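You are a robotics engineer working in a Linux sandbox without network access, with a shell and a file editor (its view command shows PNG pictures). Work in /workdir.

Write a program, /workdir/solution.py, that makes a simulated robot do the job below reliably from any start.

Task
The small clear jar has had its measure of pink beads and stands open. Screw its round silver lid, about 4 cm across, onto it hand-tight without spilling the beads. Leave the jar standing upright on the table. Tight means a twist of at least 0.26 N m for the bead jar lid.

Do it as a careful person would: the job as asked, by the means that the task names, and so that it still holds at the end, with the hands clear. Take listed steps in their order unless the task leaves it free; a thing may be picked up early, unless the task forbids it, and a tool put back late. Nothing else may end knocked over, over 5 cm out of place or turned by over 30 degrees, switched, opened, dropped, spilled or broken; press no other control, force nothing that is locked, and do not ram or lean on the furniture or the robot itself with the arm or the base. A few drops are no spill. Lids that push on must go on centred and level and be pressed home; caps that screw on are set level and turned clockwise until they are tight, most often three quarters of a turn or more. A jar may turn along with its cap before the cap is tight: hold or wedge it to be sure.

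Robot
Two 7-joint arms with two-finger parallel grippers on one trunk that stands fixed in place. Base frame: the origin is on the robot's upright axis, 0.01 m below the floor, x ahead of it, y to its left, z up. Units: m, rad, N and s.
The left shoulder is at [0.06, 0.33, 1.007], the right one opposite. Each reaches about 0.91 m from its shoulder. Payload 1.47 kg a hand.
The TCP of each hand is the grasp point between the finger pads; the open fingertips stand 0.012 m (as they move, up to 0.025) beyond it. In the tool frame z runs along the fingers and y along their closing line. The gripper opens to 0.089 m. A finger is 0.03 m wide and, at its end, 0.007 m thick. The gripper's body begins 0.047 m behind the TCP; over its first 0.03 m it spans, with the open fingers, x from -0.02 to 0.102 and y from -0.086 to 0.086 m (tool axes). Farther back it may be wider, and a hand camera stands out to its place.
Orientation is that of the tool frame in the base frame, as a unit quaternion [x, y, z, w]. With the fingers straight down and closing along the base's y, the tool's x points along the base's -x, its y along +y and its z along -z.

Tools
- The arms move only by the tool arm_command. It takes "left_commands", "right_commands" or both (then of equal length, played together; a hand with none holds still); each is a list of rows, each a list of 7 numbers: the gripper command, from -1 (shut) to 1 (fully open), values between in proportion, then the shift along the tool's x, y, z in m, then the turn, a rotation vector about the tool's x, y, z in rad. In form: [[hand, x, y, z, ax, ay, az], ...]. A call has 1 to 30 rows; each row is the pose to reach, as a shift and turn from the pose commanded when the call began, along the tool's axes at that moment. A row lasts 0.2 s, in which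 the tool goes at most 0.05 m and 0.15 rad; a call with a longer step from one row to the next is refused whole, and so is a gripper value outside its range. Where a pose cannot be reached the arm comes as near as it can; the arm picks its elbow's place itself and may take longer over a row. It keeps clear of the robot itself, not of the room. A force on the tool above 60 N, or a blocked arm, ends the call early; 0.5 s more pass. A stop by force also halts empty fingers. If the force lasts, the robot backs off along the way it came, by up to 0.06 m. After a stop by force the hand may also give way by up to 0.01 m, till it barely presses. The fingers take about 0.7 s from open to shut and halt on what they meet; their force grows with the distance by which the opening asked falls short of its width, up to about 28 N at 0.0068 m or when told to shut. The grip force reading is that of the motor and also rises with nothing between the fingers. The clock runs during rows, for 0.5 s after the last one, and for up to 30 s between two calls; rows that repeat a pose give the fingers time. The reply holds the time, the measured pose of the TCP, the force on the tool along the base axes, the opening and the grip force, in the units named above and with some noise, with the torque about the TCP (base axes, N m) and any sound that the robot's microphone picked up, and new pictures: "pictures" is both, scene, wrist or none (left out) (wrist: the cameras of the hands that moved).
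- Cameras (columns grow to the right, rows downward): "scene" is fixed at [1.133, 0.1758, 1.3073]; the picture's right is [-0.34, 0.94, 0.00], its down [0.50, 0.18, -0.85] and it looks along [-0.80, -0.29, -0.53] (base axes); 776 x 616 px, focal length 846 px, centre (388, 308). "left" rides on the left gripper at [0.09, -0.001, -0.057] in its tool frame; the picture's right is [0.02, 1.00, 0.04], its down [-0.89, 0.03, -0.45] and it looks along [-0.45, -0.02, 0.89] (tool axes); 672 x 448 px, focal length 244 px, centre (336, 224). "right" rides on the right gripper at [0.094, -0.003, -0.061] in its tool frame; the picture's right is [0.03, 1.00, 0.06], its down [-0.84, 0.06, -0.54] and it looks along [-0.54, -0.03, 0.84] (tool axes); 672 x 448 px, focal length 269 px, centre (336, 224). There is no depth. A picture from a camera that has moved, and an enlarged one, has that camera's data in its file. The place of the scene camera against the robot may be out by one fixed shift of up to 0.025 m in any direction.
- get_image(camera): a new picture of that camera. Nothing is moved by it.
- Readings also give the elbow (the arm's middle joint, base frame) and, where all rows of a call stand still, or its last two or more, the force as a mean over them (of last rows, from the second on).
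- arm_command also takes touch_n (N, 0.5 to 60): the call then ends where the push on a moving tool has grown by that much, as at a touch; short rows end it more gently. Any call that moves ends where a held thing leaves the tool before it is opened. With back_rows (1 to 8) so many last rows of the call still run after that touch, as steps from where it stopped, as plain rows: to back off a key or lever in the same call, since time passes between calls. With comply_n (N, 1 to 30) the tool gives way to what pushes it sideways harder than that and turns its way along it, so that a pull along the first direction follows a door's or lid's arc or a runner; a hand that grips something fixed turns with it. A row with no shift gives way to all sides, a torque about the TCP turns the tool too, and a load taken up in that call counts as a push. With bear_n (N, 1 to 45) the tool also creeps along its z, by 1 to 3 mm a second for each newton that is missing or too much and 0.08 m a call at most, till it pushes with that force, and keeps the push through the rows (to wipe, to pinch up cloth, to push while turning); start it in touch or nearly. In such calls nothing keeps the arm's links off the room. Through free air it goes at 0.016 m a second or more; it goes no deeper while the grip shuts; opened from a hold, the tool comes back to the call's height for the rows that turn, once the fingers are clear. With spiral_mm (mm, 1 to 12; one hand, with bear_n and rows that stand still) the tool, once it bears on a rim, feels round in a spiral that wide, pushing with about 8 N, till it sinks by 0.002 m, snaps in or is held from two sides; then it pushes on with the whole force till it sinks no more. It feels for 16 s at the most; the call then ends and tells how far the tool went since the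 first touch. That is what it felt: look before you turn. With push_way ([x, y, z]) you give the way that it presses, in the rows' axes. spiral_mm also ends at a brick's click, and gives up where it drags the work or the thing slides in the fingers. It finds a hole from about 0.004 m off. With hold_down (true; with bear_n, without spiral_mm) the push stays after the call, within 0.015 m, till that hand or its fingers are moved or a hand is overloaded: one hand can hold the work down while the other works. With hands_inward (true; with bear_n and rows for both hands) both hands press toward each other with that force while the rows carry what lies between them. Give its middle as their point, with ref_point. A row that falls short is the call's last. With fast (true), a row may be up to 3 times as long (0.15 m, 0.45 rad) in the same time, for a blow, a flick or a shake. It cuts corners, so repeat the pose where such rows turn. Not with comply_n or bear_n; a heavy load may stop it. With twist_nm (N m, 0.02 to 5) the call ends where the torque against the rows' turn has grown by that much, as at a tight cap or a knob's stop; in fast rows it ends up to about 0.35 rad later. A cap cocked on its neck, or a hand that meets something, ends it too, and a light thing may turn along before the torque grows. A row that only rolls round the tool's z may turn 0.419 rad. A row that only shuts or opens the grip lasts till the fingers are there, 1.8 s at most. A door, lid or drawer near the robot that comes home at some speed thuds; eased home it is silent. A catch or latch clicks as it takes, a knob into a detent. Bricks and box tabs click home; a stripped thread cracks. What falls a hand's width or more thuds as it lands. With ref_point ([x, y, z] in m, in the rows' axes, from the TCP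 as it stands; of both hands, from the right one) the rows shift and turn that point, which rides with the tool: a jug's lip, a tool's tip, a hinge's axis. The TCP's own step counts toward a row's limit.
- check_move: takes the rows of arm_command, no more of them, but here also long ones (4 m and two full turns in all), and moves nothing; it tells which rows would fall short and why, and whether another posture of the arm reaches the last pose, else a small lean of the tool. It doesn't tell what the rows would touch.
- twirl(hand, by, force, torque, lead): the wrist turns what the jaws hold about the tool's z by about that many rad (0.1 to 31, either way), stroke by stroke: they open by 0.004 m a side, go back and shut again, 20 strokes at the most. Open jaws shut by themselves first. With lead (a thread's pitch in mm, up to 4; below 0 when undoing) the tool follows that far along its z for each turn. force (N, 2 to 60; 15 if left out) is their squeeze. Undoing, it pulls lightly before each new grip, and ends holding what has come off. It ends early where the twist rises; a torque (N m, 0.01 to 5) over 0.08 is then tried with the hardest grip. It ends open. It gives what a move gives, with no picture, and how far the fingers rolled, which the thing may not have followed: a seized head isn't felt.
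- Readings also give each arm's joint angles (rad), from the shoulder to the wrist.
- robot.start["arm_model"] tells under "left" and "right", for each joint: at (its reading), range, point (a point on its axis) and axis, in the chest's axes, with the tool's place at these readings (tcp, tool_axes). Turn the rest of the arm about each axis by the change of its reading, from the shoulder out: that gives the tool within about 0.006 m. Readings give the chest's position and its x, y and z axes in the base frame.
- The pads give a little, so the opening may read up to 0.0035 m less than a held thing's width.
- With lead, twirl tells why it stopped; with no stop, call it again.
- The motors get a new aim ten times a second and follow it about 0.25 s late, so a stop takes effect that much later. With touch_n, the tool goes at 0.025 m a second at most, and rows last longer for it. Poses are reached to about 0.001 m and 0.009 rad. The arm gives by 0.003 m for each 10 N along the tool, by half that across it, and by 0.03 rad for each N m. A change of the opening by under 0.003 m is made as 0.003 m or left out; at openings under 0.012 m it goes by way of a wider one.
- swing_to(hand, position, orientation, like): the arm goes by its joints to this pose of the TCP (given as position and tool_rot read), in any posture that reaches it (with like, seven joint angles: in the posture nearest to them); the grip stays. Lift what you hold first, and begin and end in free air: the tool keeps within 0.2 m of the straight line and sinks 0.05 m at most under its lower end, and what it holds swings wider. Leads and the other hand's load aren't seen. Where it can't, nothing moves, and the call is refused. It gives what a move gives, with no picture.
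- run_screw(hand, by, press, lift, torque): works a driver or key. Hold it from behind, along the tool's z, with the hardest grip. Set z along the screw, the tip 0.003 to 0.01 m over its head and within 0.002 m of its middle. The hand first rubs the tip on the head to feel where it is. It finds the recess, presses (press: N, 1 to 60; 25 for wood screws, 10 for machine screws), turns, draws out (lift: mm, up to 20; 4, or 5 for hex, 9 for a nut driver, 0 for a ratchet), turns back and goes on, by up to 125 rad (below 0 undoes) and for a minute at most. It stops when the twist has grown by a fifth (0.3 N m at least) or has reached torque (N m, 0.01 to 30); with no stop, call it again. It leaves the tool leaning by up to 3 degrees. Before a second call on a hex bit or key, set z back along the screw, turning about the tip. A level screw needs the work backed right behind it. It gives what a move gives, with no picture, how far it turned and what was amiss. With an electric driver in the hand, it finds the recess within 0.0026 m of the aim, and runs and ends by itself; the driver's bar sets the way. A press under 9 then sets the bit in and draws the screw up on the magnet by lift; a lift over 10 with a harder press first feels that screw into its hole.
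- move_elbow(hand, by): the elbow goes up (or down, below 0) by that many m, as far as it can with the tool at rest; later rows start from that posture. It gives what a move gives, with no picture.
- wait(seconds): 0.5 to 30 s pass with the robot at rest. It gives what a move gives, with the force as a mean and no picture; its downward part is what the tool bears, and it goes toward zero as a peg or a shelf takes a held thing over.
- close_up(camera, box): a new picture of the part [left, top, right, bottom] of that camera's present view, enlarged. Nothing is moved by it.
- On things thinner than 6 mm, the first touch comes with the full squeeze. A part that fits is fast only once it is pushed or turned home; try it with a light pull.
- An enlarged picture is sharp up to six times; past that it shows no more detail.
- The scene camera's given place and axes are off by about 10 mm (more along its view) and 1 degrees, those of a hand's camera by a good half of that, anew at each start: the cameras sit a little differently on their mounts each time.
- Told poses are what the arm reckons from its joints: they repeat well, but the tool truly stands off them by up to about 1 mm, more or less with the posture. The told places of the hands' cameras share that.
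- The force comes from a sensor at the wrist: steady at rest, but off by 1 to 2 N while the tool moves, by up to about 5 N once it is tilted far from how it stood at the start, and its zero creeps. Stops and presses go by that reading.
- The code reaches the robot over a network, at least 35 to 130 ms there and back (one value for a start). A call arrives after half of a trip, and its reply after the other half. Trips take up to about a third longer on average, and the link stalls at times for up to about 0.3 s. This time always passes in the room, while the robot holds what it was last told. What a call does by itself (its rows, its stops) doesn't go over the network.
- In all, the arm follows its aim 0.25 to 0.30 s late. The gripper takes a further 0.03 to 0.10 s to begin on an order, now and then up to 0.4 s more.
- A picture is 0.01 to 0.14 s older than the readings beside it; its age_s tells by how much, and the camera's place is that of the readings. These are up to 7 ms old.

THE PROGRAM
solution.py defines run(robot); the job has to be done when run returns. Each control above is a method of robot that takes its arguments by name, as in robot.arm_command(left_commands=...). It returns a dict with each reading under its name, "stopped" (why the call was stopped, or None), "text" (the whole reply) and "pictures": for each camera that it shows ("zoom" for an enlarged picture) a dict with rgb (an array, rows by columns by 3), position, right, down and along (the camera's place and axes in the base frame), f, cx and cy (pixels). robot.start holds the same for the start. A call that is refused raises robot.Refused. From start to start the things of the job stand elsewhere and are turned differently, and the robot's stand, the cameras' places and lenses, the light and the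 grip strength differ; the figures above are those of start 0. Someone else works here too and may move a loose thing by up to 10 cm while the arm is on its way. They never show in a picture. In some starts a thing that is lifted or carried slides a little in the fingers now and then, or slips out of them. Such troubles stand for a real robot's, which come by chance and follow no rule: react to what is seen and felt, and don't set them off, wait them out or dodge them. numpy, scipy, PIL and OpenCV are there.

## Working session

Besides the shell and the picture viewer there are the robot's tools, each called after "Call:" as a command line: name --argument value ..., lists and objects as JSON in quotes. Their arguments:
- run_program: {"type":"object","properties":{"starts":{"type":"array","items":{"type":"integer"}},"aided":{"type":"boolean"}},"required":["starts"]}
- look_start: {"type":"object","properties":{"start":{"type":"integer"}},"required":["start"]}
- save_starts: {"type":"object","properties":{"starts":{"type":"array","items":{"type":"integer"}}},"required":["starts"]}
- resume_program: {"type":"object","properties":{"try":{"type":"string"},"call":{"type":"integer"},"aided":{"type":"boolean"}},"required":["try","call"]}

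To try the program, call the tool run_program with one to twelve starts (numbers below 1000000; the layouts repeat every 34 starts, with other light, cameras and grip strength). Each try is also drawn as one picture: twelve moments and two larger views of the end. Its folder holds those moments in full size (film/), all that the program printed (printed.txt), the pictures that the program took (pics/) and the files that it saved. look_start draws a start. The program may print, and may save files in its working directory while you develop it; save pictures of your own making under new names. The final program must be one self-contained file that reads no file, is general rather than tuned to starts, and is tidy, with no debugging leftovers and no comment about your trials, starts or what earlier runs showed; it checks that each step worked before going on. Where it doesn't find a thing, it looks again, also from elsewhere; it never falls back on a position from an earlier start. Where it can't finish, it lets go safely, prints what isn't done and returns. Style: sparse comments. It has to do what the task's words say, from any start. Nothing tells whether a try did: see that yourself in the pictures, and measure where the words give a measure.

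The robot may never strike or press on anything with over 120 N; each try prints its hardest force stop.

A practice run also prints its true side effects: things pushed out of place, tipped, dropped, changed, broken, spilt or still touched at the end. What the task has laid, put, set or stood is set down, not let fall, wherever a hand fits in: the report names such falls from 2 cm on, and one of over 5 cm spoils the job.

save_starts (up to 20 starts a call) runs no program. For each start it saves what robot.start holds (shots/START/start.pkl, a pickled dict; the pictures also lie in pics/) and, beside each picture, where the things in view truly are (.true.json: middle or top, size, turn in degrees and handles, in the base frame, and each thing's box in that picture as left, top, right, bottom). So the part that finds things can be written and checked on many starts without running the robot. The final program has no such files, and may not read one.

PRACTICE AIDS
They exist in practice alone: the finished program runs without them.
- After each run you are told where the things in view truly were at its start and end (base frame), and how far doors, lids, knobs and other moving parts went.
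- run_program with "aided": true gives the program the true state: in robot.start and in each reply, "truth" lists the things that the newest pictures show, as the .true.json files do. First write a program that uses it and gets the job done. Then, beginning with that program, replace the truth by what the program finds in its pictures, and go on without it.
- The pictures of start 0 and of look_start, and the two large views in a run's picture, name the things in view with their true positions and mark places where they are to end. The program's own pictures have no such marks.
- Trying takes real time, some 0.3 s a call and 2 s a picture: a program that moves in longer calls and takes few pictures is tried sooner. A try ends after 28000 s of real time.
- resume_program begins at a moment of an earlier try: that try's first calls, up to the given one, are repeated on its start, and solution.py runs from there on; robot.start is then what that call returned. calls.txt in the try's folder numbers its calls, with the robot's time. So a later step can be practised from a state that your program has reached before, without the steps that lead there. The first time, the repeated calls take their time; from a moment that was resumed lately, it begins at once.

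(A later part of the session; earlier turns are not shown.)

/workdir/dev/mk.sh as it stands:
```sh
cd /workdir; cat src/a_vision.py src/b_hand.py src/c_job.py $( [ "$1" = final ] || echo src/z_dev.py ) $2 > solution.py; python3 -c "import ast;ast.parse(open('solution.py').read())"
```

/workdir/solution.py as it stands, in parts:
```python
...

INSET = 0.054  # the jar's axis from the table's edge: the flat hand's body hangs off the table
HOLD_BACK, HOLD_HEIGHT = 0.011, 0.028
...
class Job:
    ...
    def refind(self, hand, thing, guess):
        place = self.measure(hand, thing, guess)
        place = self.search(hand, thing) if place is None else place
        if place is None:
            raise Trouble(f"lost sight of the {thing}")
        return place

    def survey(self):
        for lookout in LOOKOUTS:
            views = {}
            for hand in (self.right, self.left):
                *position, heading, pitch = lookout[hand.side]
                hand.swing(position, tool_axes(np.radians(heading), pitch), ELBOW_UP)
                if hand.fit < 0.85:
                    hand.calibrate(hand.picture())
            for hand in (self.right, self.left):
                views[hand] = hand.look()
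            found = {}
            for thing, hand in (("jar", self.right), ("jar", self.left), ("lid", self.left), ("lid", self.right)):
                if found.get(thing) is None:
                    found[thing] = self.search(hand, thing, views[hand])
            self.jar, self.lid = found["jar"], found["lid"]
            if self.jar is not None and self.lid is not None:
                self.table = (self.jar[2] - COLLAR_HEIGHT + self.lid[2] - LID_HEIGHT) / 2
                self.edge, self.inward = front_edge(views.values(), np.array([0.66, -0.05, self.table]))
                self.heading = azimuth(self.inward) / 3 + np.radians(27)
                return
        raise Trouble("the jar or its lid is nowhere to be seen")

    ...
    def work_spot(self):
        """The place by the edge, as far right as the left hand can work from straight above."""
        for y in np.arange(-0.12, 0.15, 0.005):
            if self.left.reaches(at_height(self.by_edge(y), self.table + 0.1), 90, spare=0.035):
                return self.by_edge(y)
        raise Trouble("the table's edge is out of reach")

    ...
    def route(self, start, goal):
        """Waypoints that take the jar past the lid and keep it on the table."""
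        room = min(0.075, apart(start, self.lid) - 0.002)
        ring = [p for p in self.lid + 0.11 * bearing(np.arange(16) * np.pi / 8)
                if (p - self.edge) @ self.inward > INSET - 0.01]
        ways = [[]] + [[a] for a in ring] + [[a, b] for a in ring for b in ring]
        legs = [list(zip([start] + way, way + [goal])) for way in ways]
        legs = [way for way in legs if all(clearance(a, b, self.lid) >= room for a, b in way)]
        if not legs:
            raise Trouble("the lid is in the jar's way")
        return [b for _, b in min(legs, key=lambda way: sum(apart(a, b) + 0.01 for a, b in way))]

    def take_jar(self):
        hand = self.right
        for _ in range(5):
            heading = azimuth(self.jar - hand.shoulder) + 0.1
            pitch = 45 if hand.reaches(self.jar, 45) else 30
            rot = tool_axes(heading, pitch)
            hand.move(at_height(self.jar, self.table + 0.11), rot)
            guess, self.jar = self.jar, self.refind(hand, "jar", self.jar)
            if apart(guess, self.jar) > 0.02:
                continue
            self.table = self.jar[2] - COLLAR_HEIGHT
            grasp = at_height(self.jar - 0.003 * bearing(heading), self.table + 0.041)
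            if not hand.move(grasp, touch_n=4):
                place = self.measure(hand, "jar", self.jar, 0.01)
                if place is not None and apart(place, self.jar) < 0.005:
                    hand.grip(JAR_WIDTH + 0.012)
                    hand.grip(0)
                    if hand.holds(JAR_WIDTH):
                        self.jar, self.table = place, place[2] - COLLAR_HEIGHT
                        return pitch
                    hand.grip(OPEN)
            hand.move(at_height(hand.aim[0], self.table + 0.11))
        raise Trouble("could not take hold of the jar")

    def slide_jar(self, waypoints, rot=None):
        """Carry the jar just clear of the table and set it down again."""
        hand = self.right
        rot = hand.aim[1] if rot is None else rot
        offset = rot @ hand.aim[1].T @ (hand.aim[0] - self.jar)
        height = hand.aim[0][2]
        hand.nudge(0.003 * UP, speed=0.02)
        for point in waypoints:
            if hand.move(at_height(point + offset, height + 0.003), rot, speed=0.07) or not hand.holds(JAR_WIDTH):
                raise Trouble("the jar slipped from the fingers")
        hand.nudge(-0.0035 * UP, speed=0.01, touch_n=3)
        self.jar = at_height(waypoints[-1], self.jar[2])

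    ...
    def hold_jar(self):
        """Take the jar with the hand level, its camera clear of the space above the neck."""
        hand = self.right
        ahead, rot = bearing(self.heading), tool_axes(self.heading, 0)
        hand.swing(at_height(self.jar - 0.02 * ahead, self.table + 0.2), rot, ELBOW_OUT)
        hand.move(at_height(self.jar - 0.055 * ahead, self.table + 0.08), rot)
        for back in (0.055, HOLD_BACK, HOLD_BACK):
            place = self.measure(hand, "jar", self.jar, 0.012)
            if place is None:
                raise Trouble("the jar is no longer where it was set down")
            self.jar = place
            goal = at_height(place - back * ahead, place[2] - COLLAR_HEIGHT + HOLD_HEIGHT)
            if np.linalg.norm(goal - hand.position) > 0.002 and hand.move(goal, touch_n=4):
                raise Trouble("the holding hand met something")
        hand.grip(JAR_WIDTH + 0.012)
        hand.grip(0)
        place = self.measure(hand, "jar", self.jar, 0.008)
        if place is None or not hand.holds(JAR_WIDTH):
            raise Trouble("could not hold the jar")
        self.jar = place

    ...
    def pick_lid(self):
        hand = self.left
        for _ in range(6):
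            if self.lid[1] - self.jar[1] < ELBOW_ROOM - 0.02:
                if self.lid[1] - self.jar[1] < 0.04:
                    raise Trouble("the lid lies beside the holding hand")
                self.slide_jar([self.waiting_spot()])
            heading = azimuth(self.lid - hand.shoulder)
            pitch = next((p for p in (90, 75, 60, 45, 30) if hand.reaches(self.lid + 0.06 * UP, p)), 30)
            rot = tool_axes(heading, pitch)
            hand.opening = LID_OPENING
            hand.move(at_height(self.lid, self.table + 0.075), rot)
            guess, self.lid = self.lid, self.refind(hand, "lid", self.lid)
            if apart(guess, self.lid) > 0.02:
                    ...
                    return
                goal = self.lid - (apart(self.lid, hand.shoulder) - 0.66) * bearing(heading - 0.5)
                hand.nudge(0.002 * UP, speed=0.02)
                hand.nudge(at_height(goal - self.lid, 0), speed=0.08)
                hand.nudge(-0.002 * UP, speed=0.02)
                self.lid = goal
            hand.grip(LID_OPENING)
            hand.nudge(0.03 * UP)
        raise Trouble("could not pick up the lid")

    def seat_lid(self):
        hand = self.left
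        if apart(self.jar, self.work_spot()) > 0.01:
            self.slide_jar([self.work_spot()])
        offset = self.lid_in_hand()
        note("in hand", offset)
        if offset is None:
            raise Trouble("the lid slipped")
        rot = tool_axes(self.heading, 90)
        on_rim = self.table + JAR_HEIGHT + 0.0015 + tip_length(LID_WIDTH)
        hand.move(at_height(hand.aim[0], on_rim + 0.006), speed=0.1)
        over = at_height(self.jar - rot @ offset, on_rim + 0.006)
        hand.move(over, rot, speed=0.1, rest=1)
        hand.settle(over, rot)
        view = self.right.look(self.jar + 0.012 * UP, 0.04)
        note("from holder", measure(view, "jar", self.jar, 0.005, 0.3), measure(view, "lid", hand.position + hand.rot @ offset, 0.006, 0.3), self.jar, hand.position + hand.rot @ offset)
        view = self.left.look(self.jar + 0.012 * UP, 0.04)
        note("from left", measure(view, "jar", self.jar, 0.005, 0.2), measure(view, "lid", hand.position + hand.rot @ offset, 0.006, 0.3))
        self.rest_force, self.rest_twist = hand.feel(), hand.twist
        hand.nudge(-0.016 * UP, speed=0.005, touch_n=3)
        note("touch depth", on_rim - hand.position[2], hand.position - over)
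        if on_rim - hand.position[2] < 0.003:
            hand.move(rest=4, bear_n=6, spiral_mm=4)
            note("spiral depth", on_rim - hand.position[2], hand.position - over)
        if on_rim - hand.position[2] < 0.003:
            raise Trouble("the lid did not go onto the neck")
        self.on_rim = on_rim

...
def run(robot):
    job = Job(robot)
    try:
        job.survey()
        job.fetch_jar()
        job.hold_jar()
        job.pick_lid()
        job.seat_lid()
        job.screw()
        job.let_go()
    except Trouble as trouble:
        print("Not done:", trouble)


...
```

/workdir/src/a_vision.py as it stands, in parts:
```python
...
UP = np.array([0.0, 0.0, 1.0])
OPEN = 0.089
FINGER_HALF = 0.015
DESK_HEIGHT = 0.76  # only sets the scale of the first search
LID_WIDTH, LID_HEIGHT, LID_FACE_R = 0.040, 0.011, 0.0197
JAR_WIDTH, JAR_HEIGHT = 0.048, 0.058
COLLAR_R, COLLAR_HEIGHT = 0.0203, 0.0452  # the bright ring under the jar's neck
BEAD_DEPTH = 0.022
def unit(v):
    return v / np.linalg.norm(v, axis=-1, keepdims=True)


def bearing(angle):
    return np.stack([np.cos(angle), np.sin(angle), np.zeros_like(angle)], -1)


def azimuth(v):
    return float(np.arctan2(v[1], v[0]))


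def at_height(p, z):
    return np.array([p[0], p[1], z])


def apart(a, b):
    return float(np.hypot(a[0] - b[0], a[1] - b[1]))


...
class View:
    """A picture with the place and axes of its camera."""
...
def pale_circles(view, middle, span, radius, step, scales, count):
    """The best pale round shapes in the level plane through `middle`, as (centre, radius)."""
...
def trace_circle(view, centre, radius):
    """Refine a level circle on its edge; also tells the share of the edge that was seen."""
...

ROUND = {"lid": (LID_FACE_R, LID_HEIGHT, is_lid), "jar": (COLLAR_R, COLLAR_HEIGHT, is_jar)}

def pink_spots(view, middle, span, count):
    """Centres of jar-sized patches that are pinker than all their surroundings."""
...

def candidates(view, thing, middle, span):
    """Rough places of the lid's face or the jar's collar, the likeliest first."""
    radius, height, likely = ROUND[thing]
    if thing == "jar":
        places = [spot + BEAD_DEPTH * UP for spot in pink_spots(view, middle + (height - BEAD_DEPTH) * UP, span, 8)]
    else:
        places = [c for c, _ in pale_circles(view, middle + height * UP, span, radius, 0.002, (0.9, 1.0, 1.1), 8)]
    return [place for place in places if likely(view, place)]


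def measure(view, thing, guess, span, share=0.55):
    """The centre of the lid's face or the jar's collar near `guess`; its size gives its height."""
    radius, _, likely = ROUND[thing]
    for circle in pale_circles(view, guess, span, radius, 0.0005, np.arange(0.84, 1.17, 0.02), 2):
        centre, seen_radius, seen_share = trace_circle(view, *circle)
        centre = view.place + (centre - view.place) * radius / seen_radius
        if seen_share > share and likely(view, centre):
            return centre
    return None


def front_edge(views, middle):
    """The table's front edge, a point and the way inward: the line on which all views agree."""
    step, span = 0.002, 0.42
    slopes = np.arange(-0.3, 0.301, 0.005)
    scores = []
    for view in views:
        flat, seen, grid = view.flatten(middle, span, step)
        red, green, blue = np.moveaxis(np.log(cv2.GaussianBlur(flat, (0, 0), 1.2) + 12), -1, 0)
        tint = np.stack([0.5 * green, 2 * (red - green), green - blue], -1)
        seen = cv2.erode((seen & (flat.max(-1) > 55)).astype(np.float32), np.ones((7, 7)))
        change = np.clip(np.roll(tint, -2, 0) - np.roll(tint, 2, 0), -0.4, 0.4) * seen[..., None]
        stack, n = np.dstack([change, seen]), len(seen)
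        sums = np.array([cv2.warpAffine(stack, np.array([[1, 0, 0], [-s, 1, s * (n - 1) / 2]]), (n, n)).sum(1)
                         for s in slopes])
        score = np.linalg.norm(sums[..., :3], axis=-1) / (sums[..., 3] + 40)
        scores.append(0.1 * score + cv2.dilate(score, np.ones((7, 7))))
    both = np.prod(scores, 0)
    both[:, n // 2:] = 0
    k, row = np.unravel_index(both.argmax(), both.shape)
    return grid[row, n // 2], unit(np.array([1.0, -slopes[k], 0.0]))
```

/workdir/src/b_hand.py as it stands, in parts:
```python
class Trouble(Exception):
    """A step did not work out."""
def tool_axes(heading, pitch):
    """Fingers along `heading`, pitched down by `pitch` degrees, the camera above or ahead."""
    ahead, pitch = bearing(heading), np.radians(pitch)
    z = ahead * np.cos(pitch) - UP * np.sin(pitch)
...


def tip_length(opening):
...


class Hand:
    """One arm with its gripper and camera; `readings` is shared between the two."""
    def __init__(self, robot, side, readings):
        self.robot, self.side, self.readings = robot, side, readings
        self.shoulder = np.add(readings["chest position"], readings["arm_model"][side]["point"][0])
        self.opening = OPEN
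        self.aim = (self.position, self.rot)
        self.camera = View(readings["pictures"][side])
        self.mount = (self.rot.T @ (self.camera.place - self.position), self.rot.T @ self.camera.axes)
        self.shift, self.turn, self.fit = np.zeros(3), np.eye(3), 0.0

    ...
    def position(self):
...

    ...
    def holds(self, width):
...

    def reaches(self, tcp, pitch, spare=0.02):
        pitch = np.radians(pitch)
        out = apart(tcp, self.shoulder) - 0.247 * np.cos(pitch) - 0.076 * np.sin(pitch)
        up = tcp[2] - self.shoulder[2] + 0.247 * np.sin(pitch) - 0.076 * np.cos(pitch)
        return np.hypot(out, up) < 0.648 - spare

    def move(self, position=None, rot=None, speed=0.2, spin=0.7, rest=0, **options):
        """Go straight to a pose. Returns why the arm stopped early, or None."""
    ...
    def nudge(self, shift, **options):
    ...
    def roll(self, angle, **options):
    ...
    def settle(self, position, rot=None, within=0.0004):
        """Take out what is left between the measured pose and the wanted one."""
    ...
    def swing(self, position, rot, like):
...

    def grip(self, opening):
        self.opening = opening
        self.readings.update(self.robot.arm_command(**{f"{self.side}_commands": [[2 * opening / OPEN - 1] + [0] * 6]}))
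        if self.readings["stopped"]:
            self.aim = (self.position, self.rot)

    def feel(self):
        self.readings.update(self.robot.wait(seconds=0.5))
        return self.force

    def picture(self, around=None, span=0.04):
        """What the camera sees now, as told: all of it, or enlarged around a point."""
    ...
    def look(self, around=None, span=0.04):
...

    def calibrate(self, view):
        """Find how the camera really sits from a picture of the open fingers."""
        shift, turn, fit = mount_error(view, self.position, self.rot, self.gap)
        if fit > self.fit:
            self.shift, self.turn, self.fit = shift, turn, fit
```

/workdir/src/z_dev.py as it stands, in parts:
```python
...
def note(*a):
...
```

```bash
cd /workdir; cp -r src src_009; python3 - <<'EOF'
import re
p='src/a_vision.py'; s=open(p).read()
s=s.replace('JAR_WIDTH, JAR_HEIGHT = 0.048, 0.058','JAR_WIDTH, JAR_HEIGHT, CLOSED_HEIGHT = 0.048, 0.058, 0.0612')
s=s.replace('''ROUND = {"lid": (LID_FACE_R, LID_HEIGHT, is_lid), "jar": (COLLAR_R, COLLAR_HEIGHT, is_jar)}''',
'''# Each thing is known by a pale level circle: its radius, its height, and a test of what it encloses.
CIRCLES = {
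    "lid": (LID_FACE_R, LID_HEIGHT, is_lid),
    "open jar": (COLLAR_R, COLLAR_HEIGHT, is_jar),
    "closed jar": (LID_FACE_R, CLOSED_HEIGHT, is_lid),
}''')
a=s.index('def candidates'); b=s.index('def front_edge')
s=s[:a]+'''def candidates(view, thing, middle, span):
    """Rough places where the thing may stand on the plane through `middle`, the likeliest first."""
    radius, height, likely = CIRCLES[thing]
    if thing == "open jar":
        places = [spot + BEAD_DEPTH * UP for spot in pink_spots(view, middle + (height - BEAD_DEPTH) * UP, span, 8)]
    else:
        places = [c for c, _ in pale_circles(view, middle + height * UP, span, radius, 0.002, (0.9, 1.0, 1.1), 8)]
    return [place - height * UP for place in places if likely(view, place)]


def measure(view, thing, guess, span):
    """The middle of the thing's foot near `guess`, or None; its apparent size gives its distance."""
    radius, height, likely = CIRCLES[thing]
    for circle in pale_circles(view, guess + height * UP, span, radius, 0.0005, np.arange(0.84, 1.17, 0.02), 2):
        centre, seen_radius, seen_share = trace_circle(view, *circle)
        centre = view.place + (centre - view.place) * radius / seen_radius
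        if seen_share > 0.55 and likely(view, centre):
            return centre - height * UP
    return None


'''+s[b:]
open(p,'w').write(s)
EOF
cat > src/c_job.py <<'EOF'


INSET = 0.054  # the jar's axis from the table's edge: the level hand's body hangs off the table
HOLD_BACK, HOLD_HEIGHT = 0.011, 0.028
ELBOW_ROOM = 0.15
FREE_AIR = 0.2
LID_OPENING = 0.056
STROKE = np.radians(90)
LEAD = 0.0005  # m per rad
TIGHT = 0.42

ELBOW_UP = [0.0, 0.3, 0.2, 2.0, 0.0, 0.5, 0.2]
ELBOW_OUT = [-0.75, 1.3, 1.2, 2.4, -0.3, -1.2, -1.1]
LOOKOUTS = (
    {"right": (0.52, -0.22, 1.04, 0, 50), "left": (0.60, 0.14, 1.04, 0, 65)},
    {"right": (0.56, -0.38, 1.06, 10, 55), "left": (0.50, 0.00, 1.06, -10, 45)},
    {"right": (0.68, -0.12, 1.05, 5, 55), "left": (0.58, 0.26, 1.05, 0, 50)},
)


def clearance(a, b, obstacle):
    way = (b - a)[:2]
    part = np.clip((obstacle - a)[:2] @ way / (way @ way + 1e-12), 0, 1)
    return apart(a[:2] + part * way, obstacle)


class Job:
    def __init__(self, robot):
        readings = dict(robot.start)
        self.left, self.right = Hand(robot, "left", readings), Hand(robot, "right", readings)
        for hand in (self.left, self.right):
            hand.calibrate(View(robot.start["pictures"][hand.side]))
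        self.table = DESK_HEIGHT
        self.jar = self.home = self.lid = self.edge = self.inward = self.heading = None
        self.capped = self.tight = False

    @property
    def jar_kind(self):
        return "closed jar" if self.capped else "open jar"

    def above(self, point, height):
        return at_height(point, self.table + height)

    def search(self, hand, thing, view=None):
        for guess in candidates(view or hand.look(), thing, np.array([0.55, -0.1, self.table]), 0.46)[:4]:
            place = hand.measure(thing, guess, 0.035)
            if place is not None:
                return place
        return None

    def refind(self, hand, thing, guess):
        place = hand.measure(thing, guess, 0.015)
        place = self.search(hand, thing) if place is None else place
        if place is None:
            raise Trouble(f"lost sight of the {thing}")
        return place

    def survey(self):
        for lookout in LOOKOUTS:
            for hand in (self.right, self.left):
                *position, heading, pitch = lookout[hand.side]
                hand.swing(position, tool_axes(np.radians(heading), pitch), ELBOW_UP)
                if hand.fit < 0.85:
                    hand.calibrate(hand.picture())
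            views = {hand: hand.look() for hand in (self.right, self.left)}
            found = {}
            for thing, hand in (("open jar", self.right), ("open jar", self.left), ("lid", self.left), ("lid", self.right)):
                if found.get(thing) is None:
                    found[thing] = self.search(hand, thing, views[hand])
            self.jar, self.lid = found["open jar"], found["lid"]
            if self.jar is not None and self.lid is not None:
                self.table = (self.jar[2] + self.lid[2]) / 2
                self.edge, self.inward = front_edge(views.values(), np.array([0.66, -0.05, self.table]))
                self.heading = azimuth(self.inward) / 3 + np.radians(27)
                return
        raise Trouble("the jar or its lid is nowhere to be seen")

    def park(self, hand):
        hand.swing([0.52, 1.4 * hand.shoulder[1], 1.02], tool_axes(0.0, 90), ELBOW_UP)

    def by_edge(self, y):
        along = np.cross(UP, self.inward)
        start = self.edge + INSET * self.inward
        return self.above(start + along * (y - start[1]) / along[1], 0)

    def work_spot(self):
        """The place by the edge, as far right as the left hand can work from straight above."""
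        for y in np.arange(-0.12, 0.15, 0.005):
            if self.left.reaches(self.above(self.by_edge(y), 0.1), 90, spare=0.035):
                return self.by_edge(y)
        raise Trouble("the table's edge is out of reach")

    def waiting_spot(self):
        return self.by_edge(min(self.work_spot()[1], self.lid[1] - ELBOW_ROOM))

    def route(self, start, goal):
        """Waypoints that take the jar past the lid and keep it over the table."""
        room = min(0.075, apart(start, self.lid) - 0.002)
        ring = [p for p in self.lid + 0.11 * bearing(np.arange(16) * np.pi / 8)
                if (p - self.edge) @ self.inward > INSET - 0.01]
        ways = [[]] + [[a] for a in ring] + [[a, b] for a in ring for b in ring]
        legs = [list(zip([start] + way, way + [goal])) for way in ways]
        legs = [way for way in legs if all(clearance(a, b, self.lid) >= room for a, b in way)]
        if not legs:
            raise Trouble("the lid is in the jar's way")
        return [b for _, b in min(legs, key=lambda way: sum(apart(a, b) + 0.01 for a, b in way))]

    def slant(self, place):
        """Heading and pitch with which the right hand best takes a jar standing there."""
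        return azimuth(place - self.right.shoulder) + 0.1, 45 if self.right.reaches(self.above(place, 0.045), 45) else 30

    def take_jar(self, slant=None):
        hand = self.right
        for _ in range(5):
            heading, pitch = slant or self.slant(self.jar)
            hand.move(self.above(self.jar, 0.11), tool_axes(heading, pitch))
            guess, self.jar = self.jar, self.refind(hand, self.jar_kind, self.jar)
            if apart(guess, self.jar) > 0.02:
                continue
            self.table = self.jar[2]
            if not hand.move(self.above(self.jar - 0.003 * bearing(heading), 0.041), touch_n=4):
                place = hand.measure(self.jar_kind, self.jar, 0.01)
                if place is not None and apart(place, self.jar) < 0.005:
                    hand.grip(JAR_WIDTH + 0.012, 0)
                    if hand.holds(JAR_WIDTH):
                        self.jar, self.table = hand.centred(place), place[2]
                        return pitch
                    hand.grip(OPEN)
            hand.move(self.above(hand.aim[0], 0.11))
        raise Trouble("could not take hold of the jar")

    def carry_jar(self, waypoints, rot=None):
        """Carry the jar just clear of the table and set it down again."""
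        hand = self.right
        rot = hand.aim[1] if rot is None else rot
        offset = rot @ hand.aim[1].T @ (hand.aim[0] - self.jar)
        hand.nudge(0.003 * UP, speed=0.02)
        for point in waypoints:
            if hand.move(at_height(point + offset, hand.aim[0][2]), rot, speed=0.07) or not hand.holds(JAR_WIDTH):
                raise Trouble("the jar slipped from the fingers")
        hand.nudge(-0.0035 * UP, speed=0.01, touch_n=3)
        self.jar = self.above(waypoints[-1], 0)

    def release_jar(self):
        self.right.grip(JAR_WIDTH + 0.008, OPEN)
        self.right.move(self.above(self.right.aim[0], FREE_AIR), speed=0.12)

    def fetch_jar(self):
        self.park(self.left)
        pitch = self.take_jar()
        self.home = self.jar if self.home is None else self.home
        self.carry_jar(self.route(self.jar, self.waiting_spot()), tool_axes(self.heading, pitch))
        self.release_jar()

    def hold_jar(self):
        """Take the jar with the hand level, its camera clear of the space above the neck."""
        hand = self.right
        ahead, rot = bearing(self.heading), tool_axes(self.heading, 0)
        hand.swing(self.above(self.jar - 0.02 * ahead, FREE_AIR), rot, ELBOW_OUT)
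        hand.move(self.above(self.jar - 0.055 * ahead, 0.08), rot)
        for back in (0.055, HOLD_BACK, HOLD_BACK):
            place = hand.measure(self.jar_kind, self.jar, 0.012)
            if place is None:
                raise Trouble("the jar is no longer where it was set down")
            self.jar = place
            goal = place - back * ahead + HOLD_HEIGHT * UP
            if np.linalg.norm(goal - hand.position) > 0.002 and hand.move(goal, touch_n=4):
                raise Trouble("the holding hand met something")
        hand.grip(JAR_WIDTH + 0.012, 0)
        if not hand.holds(JAR_WIDTH):
            raise Trouble("could not hold the jar")
        self.jar = hand.centred(self.jar)

    def lid_in_hand(self):
        hand = self.left
        place = hand.measure("lid", hand.position + hand.rot @ self.pinch, 0.008) if hand.holds(LID_WIDTH) else None
        return None if place is None else hand.rot.T @ (place - hand.position)

    def pick_lid(self):
        hand = self.left
        hand.swing(self.above(self.lid, FREE_AIR) - 0.05 * unit(self.lid - hand.shoulder),
                   tool_axes(azimuth(self.lid - hand.shoulder), 60), ELBOW_UP)
        for _ in range(6):
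            if self.lid[1] - self.jar[1] < ELBOW_ROOM - 0.02:
                if self.lid[1] - self.jar[1] < 0.04:
                    raise Trouble("the lid lies beside the holding hand")
                self.carry_jar([self.waiting_spot()])
            heading = azimuth(self.lid - hand.shoulder)
            pitch = next((p for p in (90, 75, 60, 45) if hand.reaches(self.above(self.lid, 0.07), p)), 30)
            rot = tool_axes(heading, pitch)
            hand.opening = LID_OPENING
            hand.move(self.above(self.lid, 0.075), rot)
            guess, self.lid = self.lid, self.refind(hand, "lid", self.lid)
            if apart(guess, self.lid) > 0.02:
                continue
            corner = rot @ [-FINGER_HALF, 0, tip_length(LID_OPENING)]
            pinch = 0 if pitch == 90 else corner + 0.008 * np.sin(np.radians(2 * pitch - 90)) * bearing(heading)
            hand.move(at_height(self.lid - pinch, self.lid[2] + LID_HEIGHT + 0.004 - corner[2]), speed=0.08)
            place = hand.measure("lid", self.lid, 0.01)
            if place is None or apart(place, self.lid) > 0.005:
                continue
            self.lid = place
            if not hand.move(at_height(place - pinch, place[2] - 0.008 - corner[2]), speed=0.012, touch_n=3):
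                continue
            table = hand.position[2] + corner[2]
            if table > place[2] + 0.006:
                continue
            self.table = table
            hand.move(at_height(place - pinch, hand.position[2] + 0.0036), rot, speed=0.02, rest=1)
            hand.grip(0)
            if hand.holds(LID_WIDTH):
                if pitch == 90:
                    self.pinch = hand.rot.T @ (hand.centred(self.above(place, 0)) - hand.position)
                    self.seen_at = self.lid_in_hand()
                    note("pinch", self.pinch, self.seen_at, place[2] - table)
                    return
                goal = self.lid - (apart(self.lid, hand.shoulder) - 0.66) * bearing(heading - 0.5)
                hand.nudge(0.002 * UP, speed=0.02)
                hand.nudge(goal - self.lid, speed=0.08)
                hand.nudge(-0.002 * UP, speed=0.02)
                self.lid = goal
            hand.grip(LID_OPENING)
            hand.nudge(0.03 * UP)
        raise Trouble("could not pick up the lid")

    def seat_lid(self):
        hand, rot = self.left, tool_axes(self.heading, 90)
        beside = self.work_spot() + rot @ [0.02, -0.075, 0]
        hand.nudge(0.005 * UP, speed=0.03)
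        hand.move(at_height(beside, hand.aim[0][2]), rot, speed=0.1)
        if apart(self.jar, self.work_spot()) > 0.01:
            self.carry_jar([self.work_spot()])
        on_rim = self.table + JAR_HEIGHT + self.pinch[2]
        hand.move(at_height(beside, on_rim + 0.006), speed=0.1, rest=1)
        jar = hand.measure("open jar", self.jar, 0.01)
        note("jar from left", jar, self.jar, self.right.measure("open jar", self.jar, 0.01))
        jar = self.jar if jar is None else jar
        over = at_height(jar - rot @ self.pinch, on_rim + 0.006)
        hand.move(over, rot, speed=0.1, rest=1)
        hand.settle(over, rot)
        seen = self.lid_in_hand()
        note("in hand", seen, self.seen_at)
        if seen is None:
            raise Trouble("the lid slipped")
        note("lid from holder", self.right.measure("lid", hand.position + hand.rot @ self.pinch, 0.006))
        self.rest_force, self.rest_twist = hand.feel(), hand.twist
        hand.nudge(-0.016 * UP, speed=0.005, touch_n=3)
        note("touch depth", on_rim - hand.position[2], hand.position - over)
        if on_rim - hand.position[2] < 0.003:
            hand.move(rest=4, bear_n=6, spiral_mm=4)
            note("spiral depth", on_rim - hand.position[2], hand.position - over)
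        if on_rim - hand.position[2] < 0.003:
            raise Trouble("the lid did not go onto the neck")
        self.on_rim = on_rim
        self.capped = True

    def screw(self):
        hand = self.left
        hand.nudge(-0.001 * UP, speed=0.01)
        angle = STROKE / 2
        for _ in range(12):
            stopped = hand.roll(angle, position=hand.aim[0] - LEAD * angle * UP, spin=0.4, twist_nm=0.2)
            note("stroke", self.on_rim - hand.position[2], hand.feel() - self.rest_force, hand.twist - self.rest_twist)
            if stopped:
                break
            hand.grip(LID_WIDTH + 0.01)
            hand.roll(-STROKE, spin=1.5)
            hand.grip(0)
            angle = STROKE
        for _ in range(20):
            hand.roll(0.025)
            note("tight", self.on_rim - hand.position[2], hand.feel() - self.rest_force, hand.twist - self.rest_twist)
            if hand.twist - self.rest_twist > TIGHT:
                break

    def let_go(self):
        self.left.grip(LID_OPENING)
        self.left.nudge(0.03 * UP)
        self.left.nudge(np.array([0, 0.15, 0.09]))
        note("closed", self.right.measure("closed jar", self.jar, 0.008), self.jar)
        self.park(self.left)
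        self.release_jar()

    def put_back(self):
        heading, pitch = self.slant(self.home)
        self.right.swing(self.above(self.jar, FREE_AIR), tool_axes(self.heading, pitch), ELBOW_UP)
        self.take_jar((self.heading, pitch))
        self.carry_jar([self.home], tool_axes(heading, pitch))
        self.release_jar()
        note("back", self.right.measure("closed jar", self.jar, 0.015), self.home)
        self.park(self.right)


def run(robot):
    job = Job(robot)
    try:
        job.survey()
        job.fetch_jar()
        job.hold_jar()
        job.pick_lid()
        job.seat_lid()
        job.screw()
        job.let_go()
        job.put_back()
    except Trouble as trouble:
        print("Not done:", trouble)
EOF
python3 - <<'EOF'
p='/workdir/src/b_hand.py'; s=open(p).read()
a=s.index('    def grip('); b=s.index('    def feel(')
s=s[:a]+'''    def grip(self, *openings):
        for self.opening in openings:
            row = [2 * self.opening / OPEN - 1] + [0] * 6
            self.readings.update(self.robot.arm_command(**{f"{self.side}_commands": [row]}))
            if self.readings["stopped"]:
                self.aim = (self.position, self.rot)

'''+s[b:]
s=s.replace('''    def reaches(''','''    def centred(self, point):
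        """Where the closing fingers push a point."""
        across = self.rot[:, 1]
        return point - across * ((point - self.position) @ across)

    def reaches(''')
s=s.replace('''    def calibrate(''','''    def measure(self, thing, guess, span):
        return measure(self.look(guess + CIRCLES[thing][1] * UP, 0.025 + span), thing, guess, span)

    def calibrate(''')
open(p,'w').write(s)
EOF
sh dev/mk.sh
```

```text
(no output)
```

Call:
run_program --starts '[0,19,21,20]' --aided true

```text
start 0: the program ran to its end; ended at 194 s after 127 calls; force stops 0; side effects: none; picture: runs/011_start0/film.png
truly, at the start (base frame, m): bead jar middle [0.744, -0.118, 0.799], turned 7.0 degrees; bead jar lid middle [0.704, 0.039, 0.775], turned -92.0 degrees
truly, at the end (base frame, m): bead jar middle [0.743, -0.118, 0.799], turned 7.0 degrees; card trimming middle [0.853, 0.572, 0.77], turned -92.0 degrees; blank kraft card cover middle [0.893, 0.495, 0.788], turned to 23.2 degrees (shut 0.0, open 110.0); blank kraft card middle [0.893, 0.492, 0.77], turned -88.0 degrees
truly, parts that move: blank kraft card cover turns from 0 (shut) to 110 (open) degrees: 23.2 at the start, 23.2 to 23.2 on the way, 23.2 at the end; striped card cover turns from 0 (shut) to 110 (open) degrees: 20.8 at the start, 20.8 to 20.8 on the way, 20.8 at the end; pink envelope flap turns from 180 (shut) to 10 (open) degrees: 172 at the start, 172 to 172 on the way, 172 at the end

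start 19: the program ran to its end; ended at 170 s after 112 calls; force stops 0; side effects: none; picture: runs/011_start19/film.png
truly, at the start (base frame, m): bead jar middle [0.569, -0.388, 0.792], turned -87.0 degrees; bead jar lid middle [0.727, -0.063, 0.768], turned -95.0 degrees
truly, at the end (base frame, m): bead jar middle [0.566, -0.389, 0.792], turned -78.0 degrees; bead jar lid middle [0.566, -0.389, 0.819], turned 26.0 degrees; envelope middle [0.831, -0.568, 0.765], turned -80.0 degrees
truly, parts that move: pink envelope flap turns from 180 (shut) to 10 (open) degrees: 172 at the start, 172 to 172 on the way, 172 at the end; striped card cover turns from 0 (shut) to 110 (open) degrees: 20.8 at the start, 20.8 to 20.8 on the way, 20.8 at the end; blank kraft card cover turns from 0 (shut) to 110 (open) degrees: 23.2 at the start, 23.2 to 23.2 on the way, 23.2 at the end

start 21: the program ran to its end; ended at 178 s after 104 calls; force stops 0; side effects: none; picture: runs/011_start21/film.png
truly, at the start (base frame, m): bead jar middle [0.625, 0.172, 0.797], turned 24.0 degrees; bead jar lid middle [0.639, 0.092, 0.774], turned -83.0 degrees; blank kraft card cover middle [0.718, 0.585, 0.787], turned to 23.2 degrees (shut 0.0, open 110.0); card trimming middle [0.674, 0.622, 0.768], turned -116.0 degrees; blank kraft card middle [0.72, 0.582, 0.769], turned -64.0 degrees
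truly, at the end (base frame, m): bead jar middle [0.624, 0.172, 0.797], turned 28.0 degrees; bead jar lid middle [0.624, 0.172, 0.824], turned 78.0 degrees; yellow bloom sticker middle [0.896, 0.107, 0.793], turned -84.0 degrees; striped card cover middle [0.907, 0.12, 0.788], turned to 20.8 degrees (shut 0.0, open 110.0); blank kraft card cover middle [0.718, 0.585, 0.787], turned to 23.2 degrees (shut 0.0, open 110.0); striped card middle [0.907, 0.117, 0.771], turned -82.0 degrees; card trimming middle [0.674, 0.622, 0.768], turned -116.0 degrees; blank kraft card middle [0.72, 0.582, 0.769], turned -64.0 degrees; cutting mat middle [0.9, 0.29, 0.77], turned -83.0 degrees; word sticker middle [0.935, 0.129, 0.787], turned -80.0 degrees; kraft greeting card cover middle [0.976, 0.276, 0.806], turned to 50.0 degrees (shut 0.0, open 110.0); word sticker middle [0.975, 0.233, 0.772], turned -74.0 degrees; kraft greeting card middle [0.98, 0.26, 0.771], turned -75.0 degrees; pink striped panel middle [0.982, 0.255, 0.772], turned -79.0 degrees; word sticker middle [0.986, 0.253, 0.772], turned -75.0 degrees; word sticker middle [0.997, 0.124, 0.771], turned 147.0 degrees
truly, parts that move: blank kraft card cover turns from 0 (shut) to 110 (open) degrees: 23.2 at the start, 23.2 to 23.2 on the way, 23.2 at the end; striped card cover turns from 0 (shut) to 110 (open) degrees: 20.8 at the start, 20.8 to 20.8 on the way, 20.8 at the end; kraft greeting card cover turns from 0 (shut) to 110 (open) degrees: 50 at the start, 50 to 50 on the way, 50 at the end
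Not done: the right arm fell short

start 20: the program ran to its end; ended at 180 s after 114 calls; force stops 0; side effects: none; picture: runs/011_start20/film.png
truly, at the start (base frame, m): bead jar middle [0.804, -0.078, 0.793], turned -60.0 degrees
truly, at the end (base frame, m): bead jar middle [0.805, -0.079, 0.793], turned -61.0 degrees; blank kraft card cover middle [0.832, 0.581, 0.782], turned to 23.2 degrees (shut 0.0, open 110.0); blank kraft card middle [0.832, 0.577, 0.764], turned -81.0 degrees; envelope middle [0.885, -0.422, 0.766], turned -118.0 degrees
truly, parts that move: striped card cover turns from 0 (shut) to 110 (open) degrees: 20.8 at the start, 20.8 to 20.8 on the way, 20.8 at the end; blank kraft card cover turns from 0 (shut) to 110 (open) degrees: 23.2 at the start, 23.2 to 23.2 on the way, 23.2 at the end
```

```bash
cd /workdir; for s in 0 19 21 20; do echo == $s; grep -E "^##|swing|spiral|felt" runs/011_start$s/trace.txt | cut -c1-260; done; tail -5 runs/011_start21/trace.txt | cut -c1-250
```

```text
== 0
1 survey>swing r t5.2 p[0.5204,-0.2201,1.0394] yaw-0.1 F[0.7,-1.2,0.8] Tz0.11 g0.0888 q[0.3,-0.4,0.0,2.5,-0.4,0.4,0.6] 
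2 survey>swing l t9.5 p[0.6,0.1407,1.0405] yaw-0.0 F[0.1,0.0,0.0] Tz0.0 g0.0888 q[0.6,0.0,-0.2,2.0,-0.2,0.8,0.5] 
7 fetch_jar>park>swing l t13.9 p[0.5205,0.4608,1.0199] yaw-0.2 F[-0.1,-0.1,-0.1] Tz0.01 g0.0888 q[0.2,0.0,-0.5,1.9,0.0,1.2,-0.3] 
20 hold_jar>swing r t38.3 p[0.5844,-0.1179,0.9709] yaw26.3 F[2.4,-3.4,1.1] Tz0.61 g0.0888 q[1.9,1.3,-1.5,2.5,-3.1,1.1,-1.8] 
29 pick_lid>swing l t50.2 p[0.6586,0.0586,0.9861] yaw-24.0 F[0.1,-0.2,0.4] Tz-0.01 g0.0888 q[0.2,0.3,0.3,1.8,-0.2,0.5,0.1] 
## pinch [-0.0004  0.      0.0267] [-0.0029 -0.0002  0.0278] 0.0004
## jar from left [ 0.6012 -0.0752  0.7707] [ 0.6032 -0.075   0.7691] [ 0.6033 -0.075   0.7713]
## in hand [-0.0045 -0.0001  0.0294] [-0.0029 -0.0002  0.0278]
## lid from holder [ 0.6024 -0.0754  0.8325]
## touch depth -0.0001 [ 0.0001 -0.0006 -0.0059]
## spiral depth 0.0044 [ 0.0037 -0.0002 -0.0104]
## stroke 0.0049 [-0.4 -2.6  2.1] 0.0500
## stroke 0.0062 [-1.8 -1.6  2.4] 0.0200
## stroke 0.0076 [ 0.1 -1.8 -0.2] 0.0100
## stroke 0.0076 [ 0.1  0.4 -0.1] -0.1700
## tight 0.0076 [ 0.3 -0.7  0. ] 0.1500
## tight 0.0076 [ 0.5 -0.5  0. ] 0.2500
## tight 0.0076 [ 0.5 -0.8 -0.2] 0.2600
## tight 0.0076 [ 0.6 -0.6 -0.2] 0.3000
## tight 0.0077 [ 0.  -0.3 -0.1] 0.3100
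## tight 0.0077 [ 0.  -0.3 -0.1] 0.3000
## tight 0.0076 [ 0.1 -0.4 -0.1] 0.3000
## tight 0.0076 [ 0.2 -0.5 -0.1] 0.3200
## tight 0.0076 [ 0.3 -0.5 -0.1] 0.3100
## tight 0.0076 [ 0.7 -1.5  0. ] 0.5500
## closed [ 0.6047 -0.0742  0.7701] [ 0.6032 -0.075   0.7691]
109 let_go>park>swing l t164.9 p[0.5199,0.462,1.0194] yaw0.3 F[0.3,-0.1,-0.1] Tz0.01 g0.0563 q[-0.2,0.0,-0.1,1.9,-0.0,1.2,-0.3] 
113 put_back>swing r t173.3 p[0.6035,-0.0743,0.9692] yaw26.3 F[1.5,-2.3,1.4] Tz0.3 g0.0885 q[-0.1,0.1,0.4,2.3,-0.4,-0.0,0.3] 
## back [ 0.7449 -0.1177  0.772 ] [ 0.745  -0.1182  0.7704]
127 put_back>park>swing r t193.6 p[0.5205,-0.4604,1.0198] yaw0.0 F[-0.1,0.0,0.1] Tz0.0 g0.0888 q[-0.3,0.0,0.0,1.9,-0.0,1.3,-0.3] 
== 19
1 survey>swing r t3.8 p[0.5202,-0.22,1.0403] yaw0.3 F[-0.3,-0.1,-0.1] Tz0.01 g0.0888 q[0.3,-0.4,-0.0,2.5,-0.4,0.4,0.6] 
2 survey>swing l t7.9 p[0.6003,0.1398,1.04] yaw0.2 F[0.0,0.1,0.1] Tz0.0 g0.0888 q[0.4,0.0,-0.0,1.9,-0.2,0.8,0.5] 
7 fetch_jar>park>swing l t12.3 p[0.5207,0.4604,1.0206] yaw-0.1 F[0.0,0.1,0.0] Tz0.0 g0.0888 q[0.0,0.0,-0.3,1.9,-0.0,1.3,-0.3] 
20 hold_jar>swing r t33.2 p[0.6002,-0.2195,0.963] yaw25.3 F[-0.5,-0.4,-1.2] Tz0.0 g0.0888 q[-1.2,1.5,1.3,2.6,-0.3,-1.0,-1.3] 
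29 pick_lid>swing l t45.6 p[0.6856,-0.0356,0.9778] yaw-30.2 F[-0.4,0.1,0.2] Tz0.01 g0.0888 q[0.5,0.5,0.1,1.5,-0.1,0.6,0.0] 
## pinch [-0.0002  0.      0.026 ] [-0.0025 -0.0005  0.0269] 0.0003
## jar from left [ 0.6339 -0.0364  0.7642] [ 0.6335 -0.035   0.762 ] [ 0.6346 -0.0353  0.7635]
## in hand [-0.0042 -0.0005  0.0285] [-0.0025 -0.0005  0.0269]
## lid from holder [ 0.634  -0.0359  0.8248]
## touch depth 0.0039 [-0.0001  0.0002 -0.0099]
## stroke 0.0044 [ 0.4 -0.5  2.5] 0.0100
## stroke 0.0065 [-0.4 -0.8 -0.3] 0.0100
## stroke 0.0070 [ 0.3 -0.3 -0.2] 0.0100
## stroke 0.0075 [ 1.1  0.6 -0.2] 0.0000
## tight 0.0075 [ 0.6 -0.2 -0.1] 0.0400
## tight 0.0075 [ 0.4  0.8 -0.2] 0.1000
## tight 0.0075 [ 0.4 -1.2 -0.2] 0.5400
## closed [ 0.6336 -0.0368  0.7625] [ 0.6335 -0.035   0.762 ]
94 let_go>park>swing l t137.9 p[0.5209,0.4611,1.0201] yaw0.0 F[0.1,0.1,0.0] Tz0.0 g0.056 q[-0.2,0.0,-0.1,1.9,0.0,1.3,-0.3] 
98 put_back>swing r t145.3 p[0.6335,-0.0351,0.9629] yaw25.5 F[0.0,0.1,-0.4] Tz-0.01 g0.0888 q[0.4,0.3,0.1,2.1,-0.4,-0.0,0.4] 
## back [ 0.5669 -0.3904  0.7648] [ 0.5692 -0.3887  0.7627]
112 put_back>park>swing r t169.9 p[0.52,-0.4618,1.0202] yaw0.0 F[0.0,0.1,0.0] Tz-0.01 g0.0888 q[0.2,-0.0,-0.5,1.9,0.0,1.3,-0.3] 
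== 21
1 survey>swing r t5.0 p[0.5198,-0.2207,1.0397] yaw-0.1 F[0.1,-0.1,0.0] Tz-0.01 g0.0889 q[0.3,-0.4,-0.0,2.5,-0.4,0.4,0.6] 
2 survey>swing l t8.4 p[0.6002,0.1394,1.0397] yaw0.0 F[-0.3,-0.2,-0.2] Tz0.02 g0.0889 q[0.1,0.0,0.3,1.9,-0.3,0.8,0.5] 
11 fetch_jar>park>swing l t13.9 p[0.5204,0.4608,1.0203] yaw-0.1 F[0.0,0.2,0.0] Tz0.0 g0.0889 q[-0.3,0.0,-0.0,1.9,-0.0,1.3,-0.3] 
25 hold_jar>swing r t41.3 p[0.5517,-0.1247,0.9682] yaw29.4 F[0.2,-0.3,-0.3] Tz0.06 g0.0884 q[-0.8,1.3,1.3,2.6,-0.2,-1.3,-1.2] 
34 pick_lid>swing l t54.0 p[0.5975,0.1123,0.9859] yaw-22.2 F[-0.3,-0.3,-0.1] Tz0.04 g0.0889 q[0.1,0.1,0.3,2.1,-0.0,0.4,0.0] 
## pinch [ 0.0003 -0.      0.0248] [-0.0018  0.      0.0255] 0.0009
## jar from left [ 0.568  -0.1167  0.7681] [ 0.5702 -0.1155  0.7692] [ 0.5701 -0.1154  0.7694]
## in hand [-0.0049  0.0004  0.0272] [-0.0018  0.      0.0255]
## lid from holder [ 0.5683 -0.1173  0.8305]
## touch depth -0.0000 [ 0.0007 -0.0009 -0.006 ]
## spiral depth 0.0043 [ 0.0032  0.0058 -0.0103]
## stroke 0.0048 [-1.2 -4.4  5.9] 0.0200
## stroke 0.0098 [ 5.8 -6.8 -0.1] 0.0400
## stroke 0.0101 [ 5.9 -7.1  0. ] 0.0500
## stroke 0.0113 [ 5.3 -7.1  0.1] 0.0700
## stroke 0.0116 [ 0.4 -0.2 -0.1] 0.0200
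## tight 0.0118 [ 0.3 -0.4 -0.1] 0.3700
## tight 0.0120 [ 0.4 -1.1  0.1] 0.6900
## closed [ 0.5685 -0.1146  0.7687] [ 0.5702 -0.1155  0.7692]
88 let_go>park>swing l t151.1 p[0.5199,0.4619,1.0194] yaw0.2 F[0.0,0.1,0.2] Tz0.0 g0.0561 q[-0.1,0.0,-0.2,1.9,0.0,1.3,-0.3] 
92 put_back>swing r t158.7 p[0.5699,-0.1154,0.9685] yaw29.4 F[-0.1,0.0,-0.4] Tz-0.01 g0.0889 q[0.6,-0.0,-0.1,2.4,1.0,-0.0,-1.0] 
== 20
1 survey>swing r t5.0 p[0.5198,-0.2198,1.0397] yaw0.1 F[-0.3,-0.5,1.2] Tz0.05 g0.0887 q[0.3,-0.4,-0.0,2.5,-0.5,0.4,0.6] 
2 survey>swing l t9.1 p[0.6002,0.1399,1.0397] yaw0.0 F[-0.7,0.0,-0.5] Tz0.01 g0.0887 q[0.5,0.0,-0.1,1.9,-0.2,0.8,0.5] 
7 fetch_jar>park>swing l t13.3 p[0.52,0.4608,1.0204] yaw0.1 F[-0.6,-0.1,-0.3] Tz0.0 g0.0887 q[0.1,0.0,-0.4,1.9,-0.0,1.3,-0.3] 
20 hold_jar>swing r t38.3 p[0.5976,-0.0702,0.9635] yaw28.8 F[-1.2,-1.6,1.0] Tz0.14 g0.0887 q[1.9,1.2,-1.4,2.4,-3.1,1.0,-2.0] 
29 pick_lid>swing l t50.7 p[0.6524,0.1222,0.9817] yaw-19.2 F[-0.6,-0.6,-0.3] Tz0.04 g0.0887 q[0.1,0.2,0.2,2.0,-0.1,0.5,0.1] 
## pinch [-0.0004  0.      0.0263] [ 0.0003 -0.0003  0.0258] 0.0008
## jar from left [ 0.6141 -0.059   0.7643] [ 0.6157 -0.059   0.7646] [ 0.6157 -0.0587  0.7646]
## in hand [-0.0042 -0.0001  0.0292] [ 0.0003 -0.0003  0.0258]
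## lid from holder [ 0.6143 -0.0586  0.8263]
## touch depth -0.0001 [-0.0002 -0.     -0.0059]
## spiral depth 0.0046 [ 0.0018  0.0013 -0.0106]
## stroke 0.0049 [-2.6 -1.9  7.5] 0.0400
## stroke 0.0097 [ 2.1 -4.2  1.6] 0.0500
## stroke 0.0115 [ 2.1 -3.  -0.1] 0.0300
## stroke 0.0117 [ 0.2  0.  -0.1] -0.1800
## tight 0.0117 [ 0.4  0.  -0.1] 0.1100
## tight 0.0117 [ 0.5 -0.4 -0.3] 0.2300
## tight 0.0118 [ 0.5 -0.4  0. ] 0.2400
## tight 0.0118 [ 0.5 -0.7 -0.2] 0.2400
## tight 0.0118 [ 0.7 -0.7  0.1] 0.2700
## tight 0.0118 [ 0.7 -1.4  0. ] 0.2600
## tight 0.0118 [ 0.5 -1.   0. ] 0.2800
## tight 0.0119 [ 0.8 -1.6  0. ] 0.2800
## tight 0.0119 [ 0.4 -1.3 -0.1] 0.2800
## tight 0.0119 [ 1.1 -2.1  0. ] 0.3200
## tight 0.0119 [ 0.8 -2.1  0. ] 0.6600
## closed [ 0.6149 -0.0587  0.7637] [ 0.6157 -0.059   0.7646]
96 let_go>park>swing l t151.5 p[0.5198,0.4617,1.0194] yaw0.1 F[0.1,-0.7,-0.1] Tz-0.01 g0.056 q[-0.2,0.0,-0.1,1.9,-0.0,1.3,-0.3] 
100 put_back>swing r t160.8 p[0.6155,-0.059,0.9632] yaw28.4 F[-0.9,-0.6,0.4] Tz0.03 g0.0884 q[-0.0,0.2,0.4,2.2,-0.4,-0.0,0.3] 
## back [ 0.8054 -0.0786  0.7673] [ 0.8053 -0.0784  0.7641]
114 put_back>park>swing r t180.3 p[0.5198,-0.4629,1.0202] yaw-0.1 F[-0.1,0.2,0.1] Tz0.01 g0.0887 q[-0.3,-0.0,0.0,1.9,0.0,1.2,-0.3] 
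100 put_back>carry_jar>move r t172.5 p[0.6226,0.1702,0.8131] yaw47.1 F[-0.1,-0.1,-0.9] Tz-0.02 g0.0469 q[0.4,1.2,0.9,1.0,1.8,-0.6,-2.5] 
101 put_back>carry_jar>nudge>move r t173.6 p[0.6218,0.1701,0.811] yaw47.1 F[0.7,0.5,1.6] Tz-0.04 g0.0469 q[0.4,1.2,0.9,1.0,1.8,-0.5,-2.5] 
102 put_back>release_jar>grip r t174.6 p[0.6218,0.1701,0.8087] yaw47.1 F[0.0,-0.2,-0.4] Tz-0.01 g0.0561 q[0.4,1.2,0.9,1.0,1.8,-0.6,-2.5] 
103 put_back>release_jar>grip r t175.9 p[0.6219,0.1701,0.8088] yaw47.1 F[-0.1,0.1,-0.5] Tz-0.04 g0.0889 q[0.4,1.2,0.9,1.0,1.8,-0.6,-2.5] 
104 put_back>release_jar>move r t177.8 p[0.6211,0.1689,0.9337] yaw47.6 F[-0.1,0.0,-0.4] Tz-0.03 g0.0889 q[0.5,1.3,1.4,0.6,1.7,-1.0,-2.9] 
```

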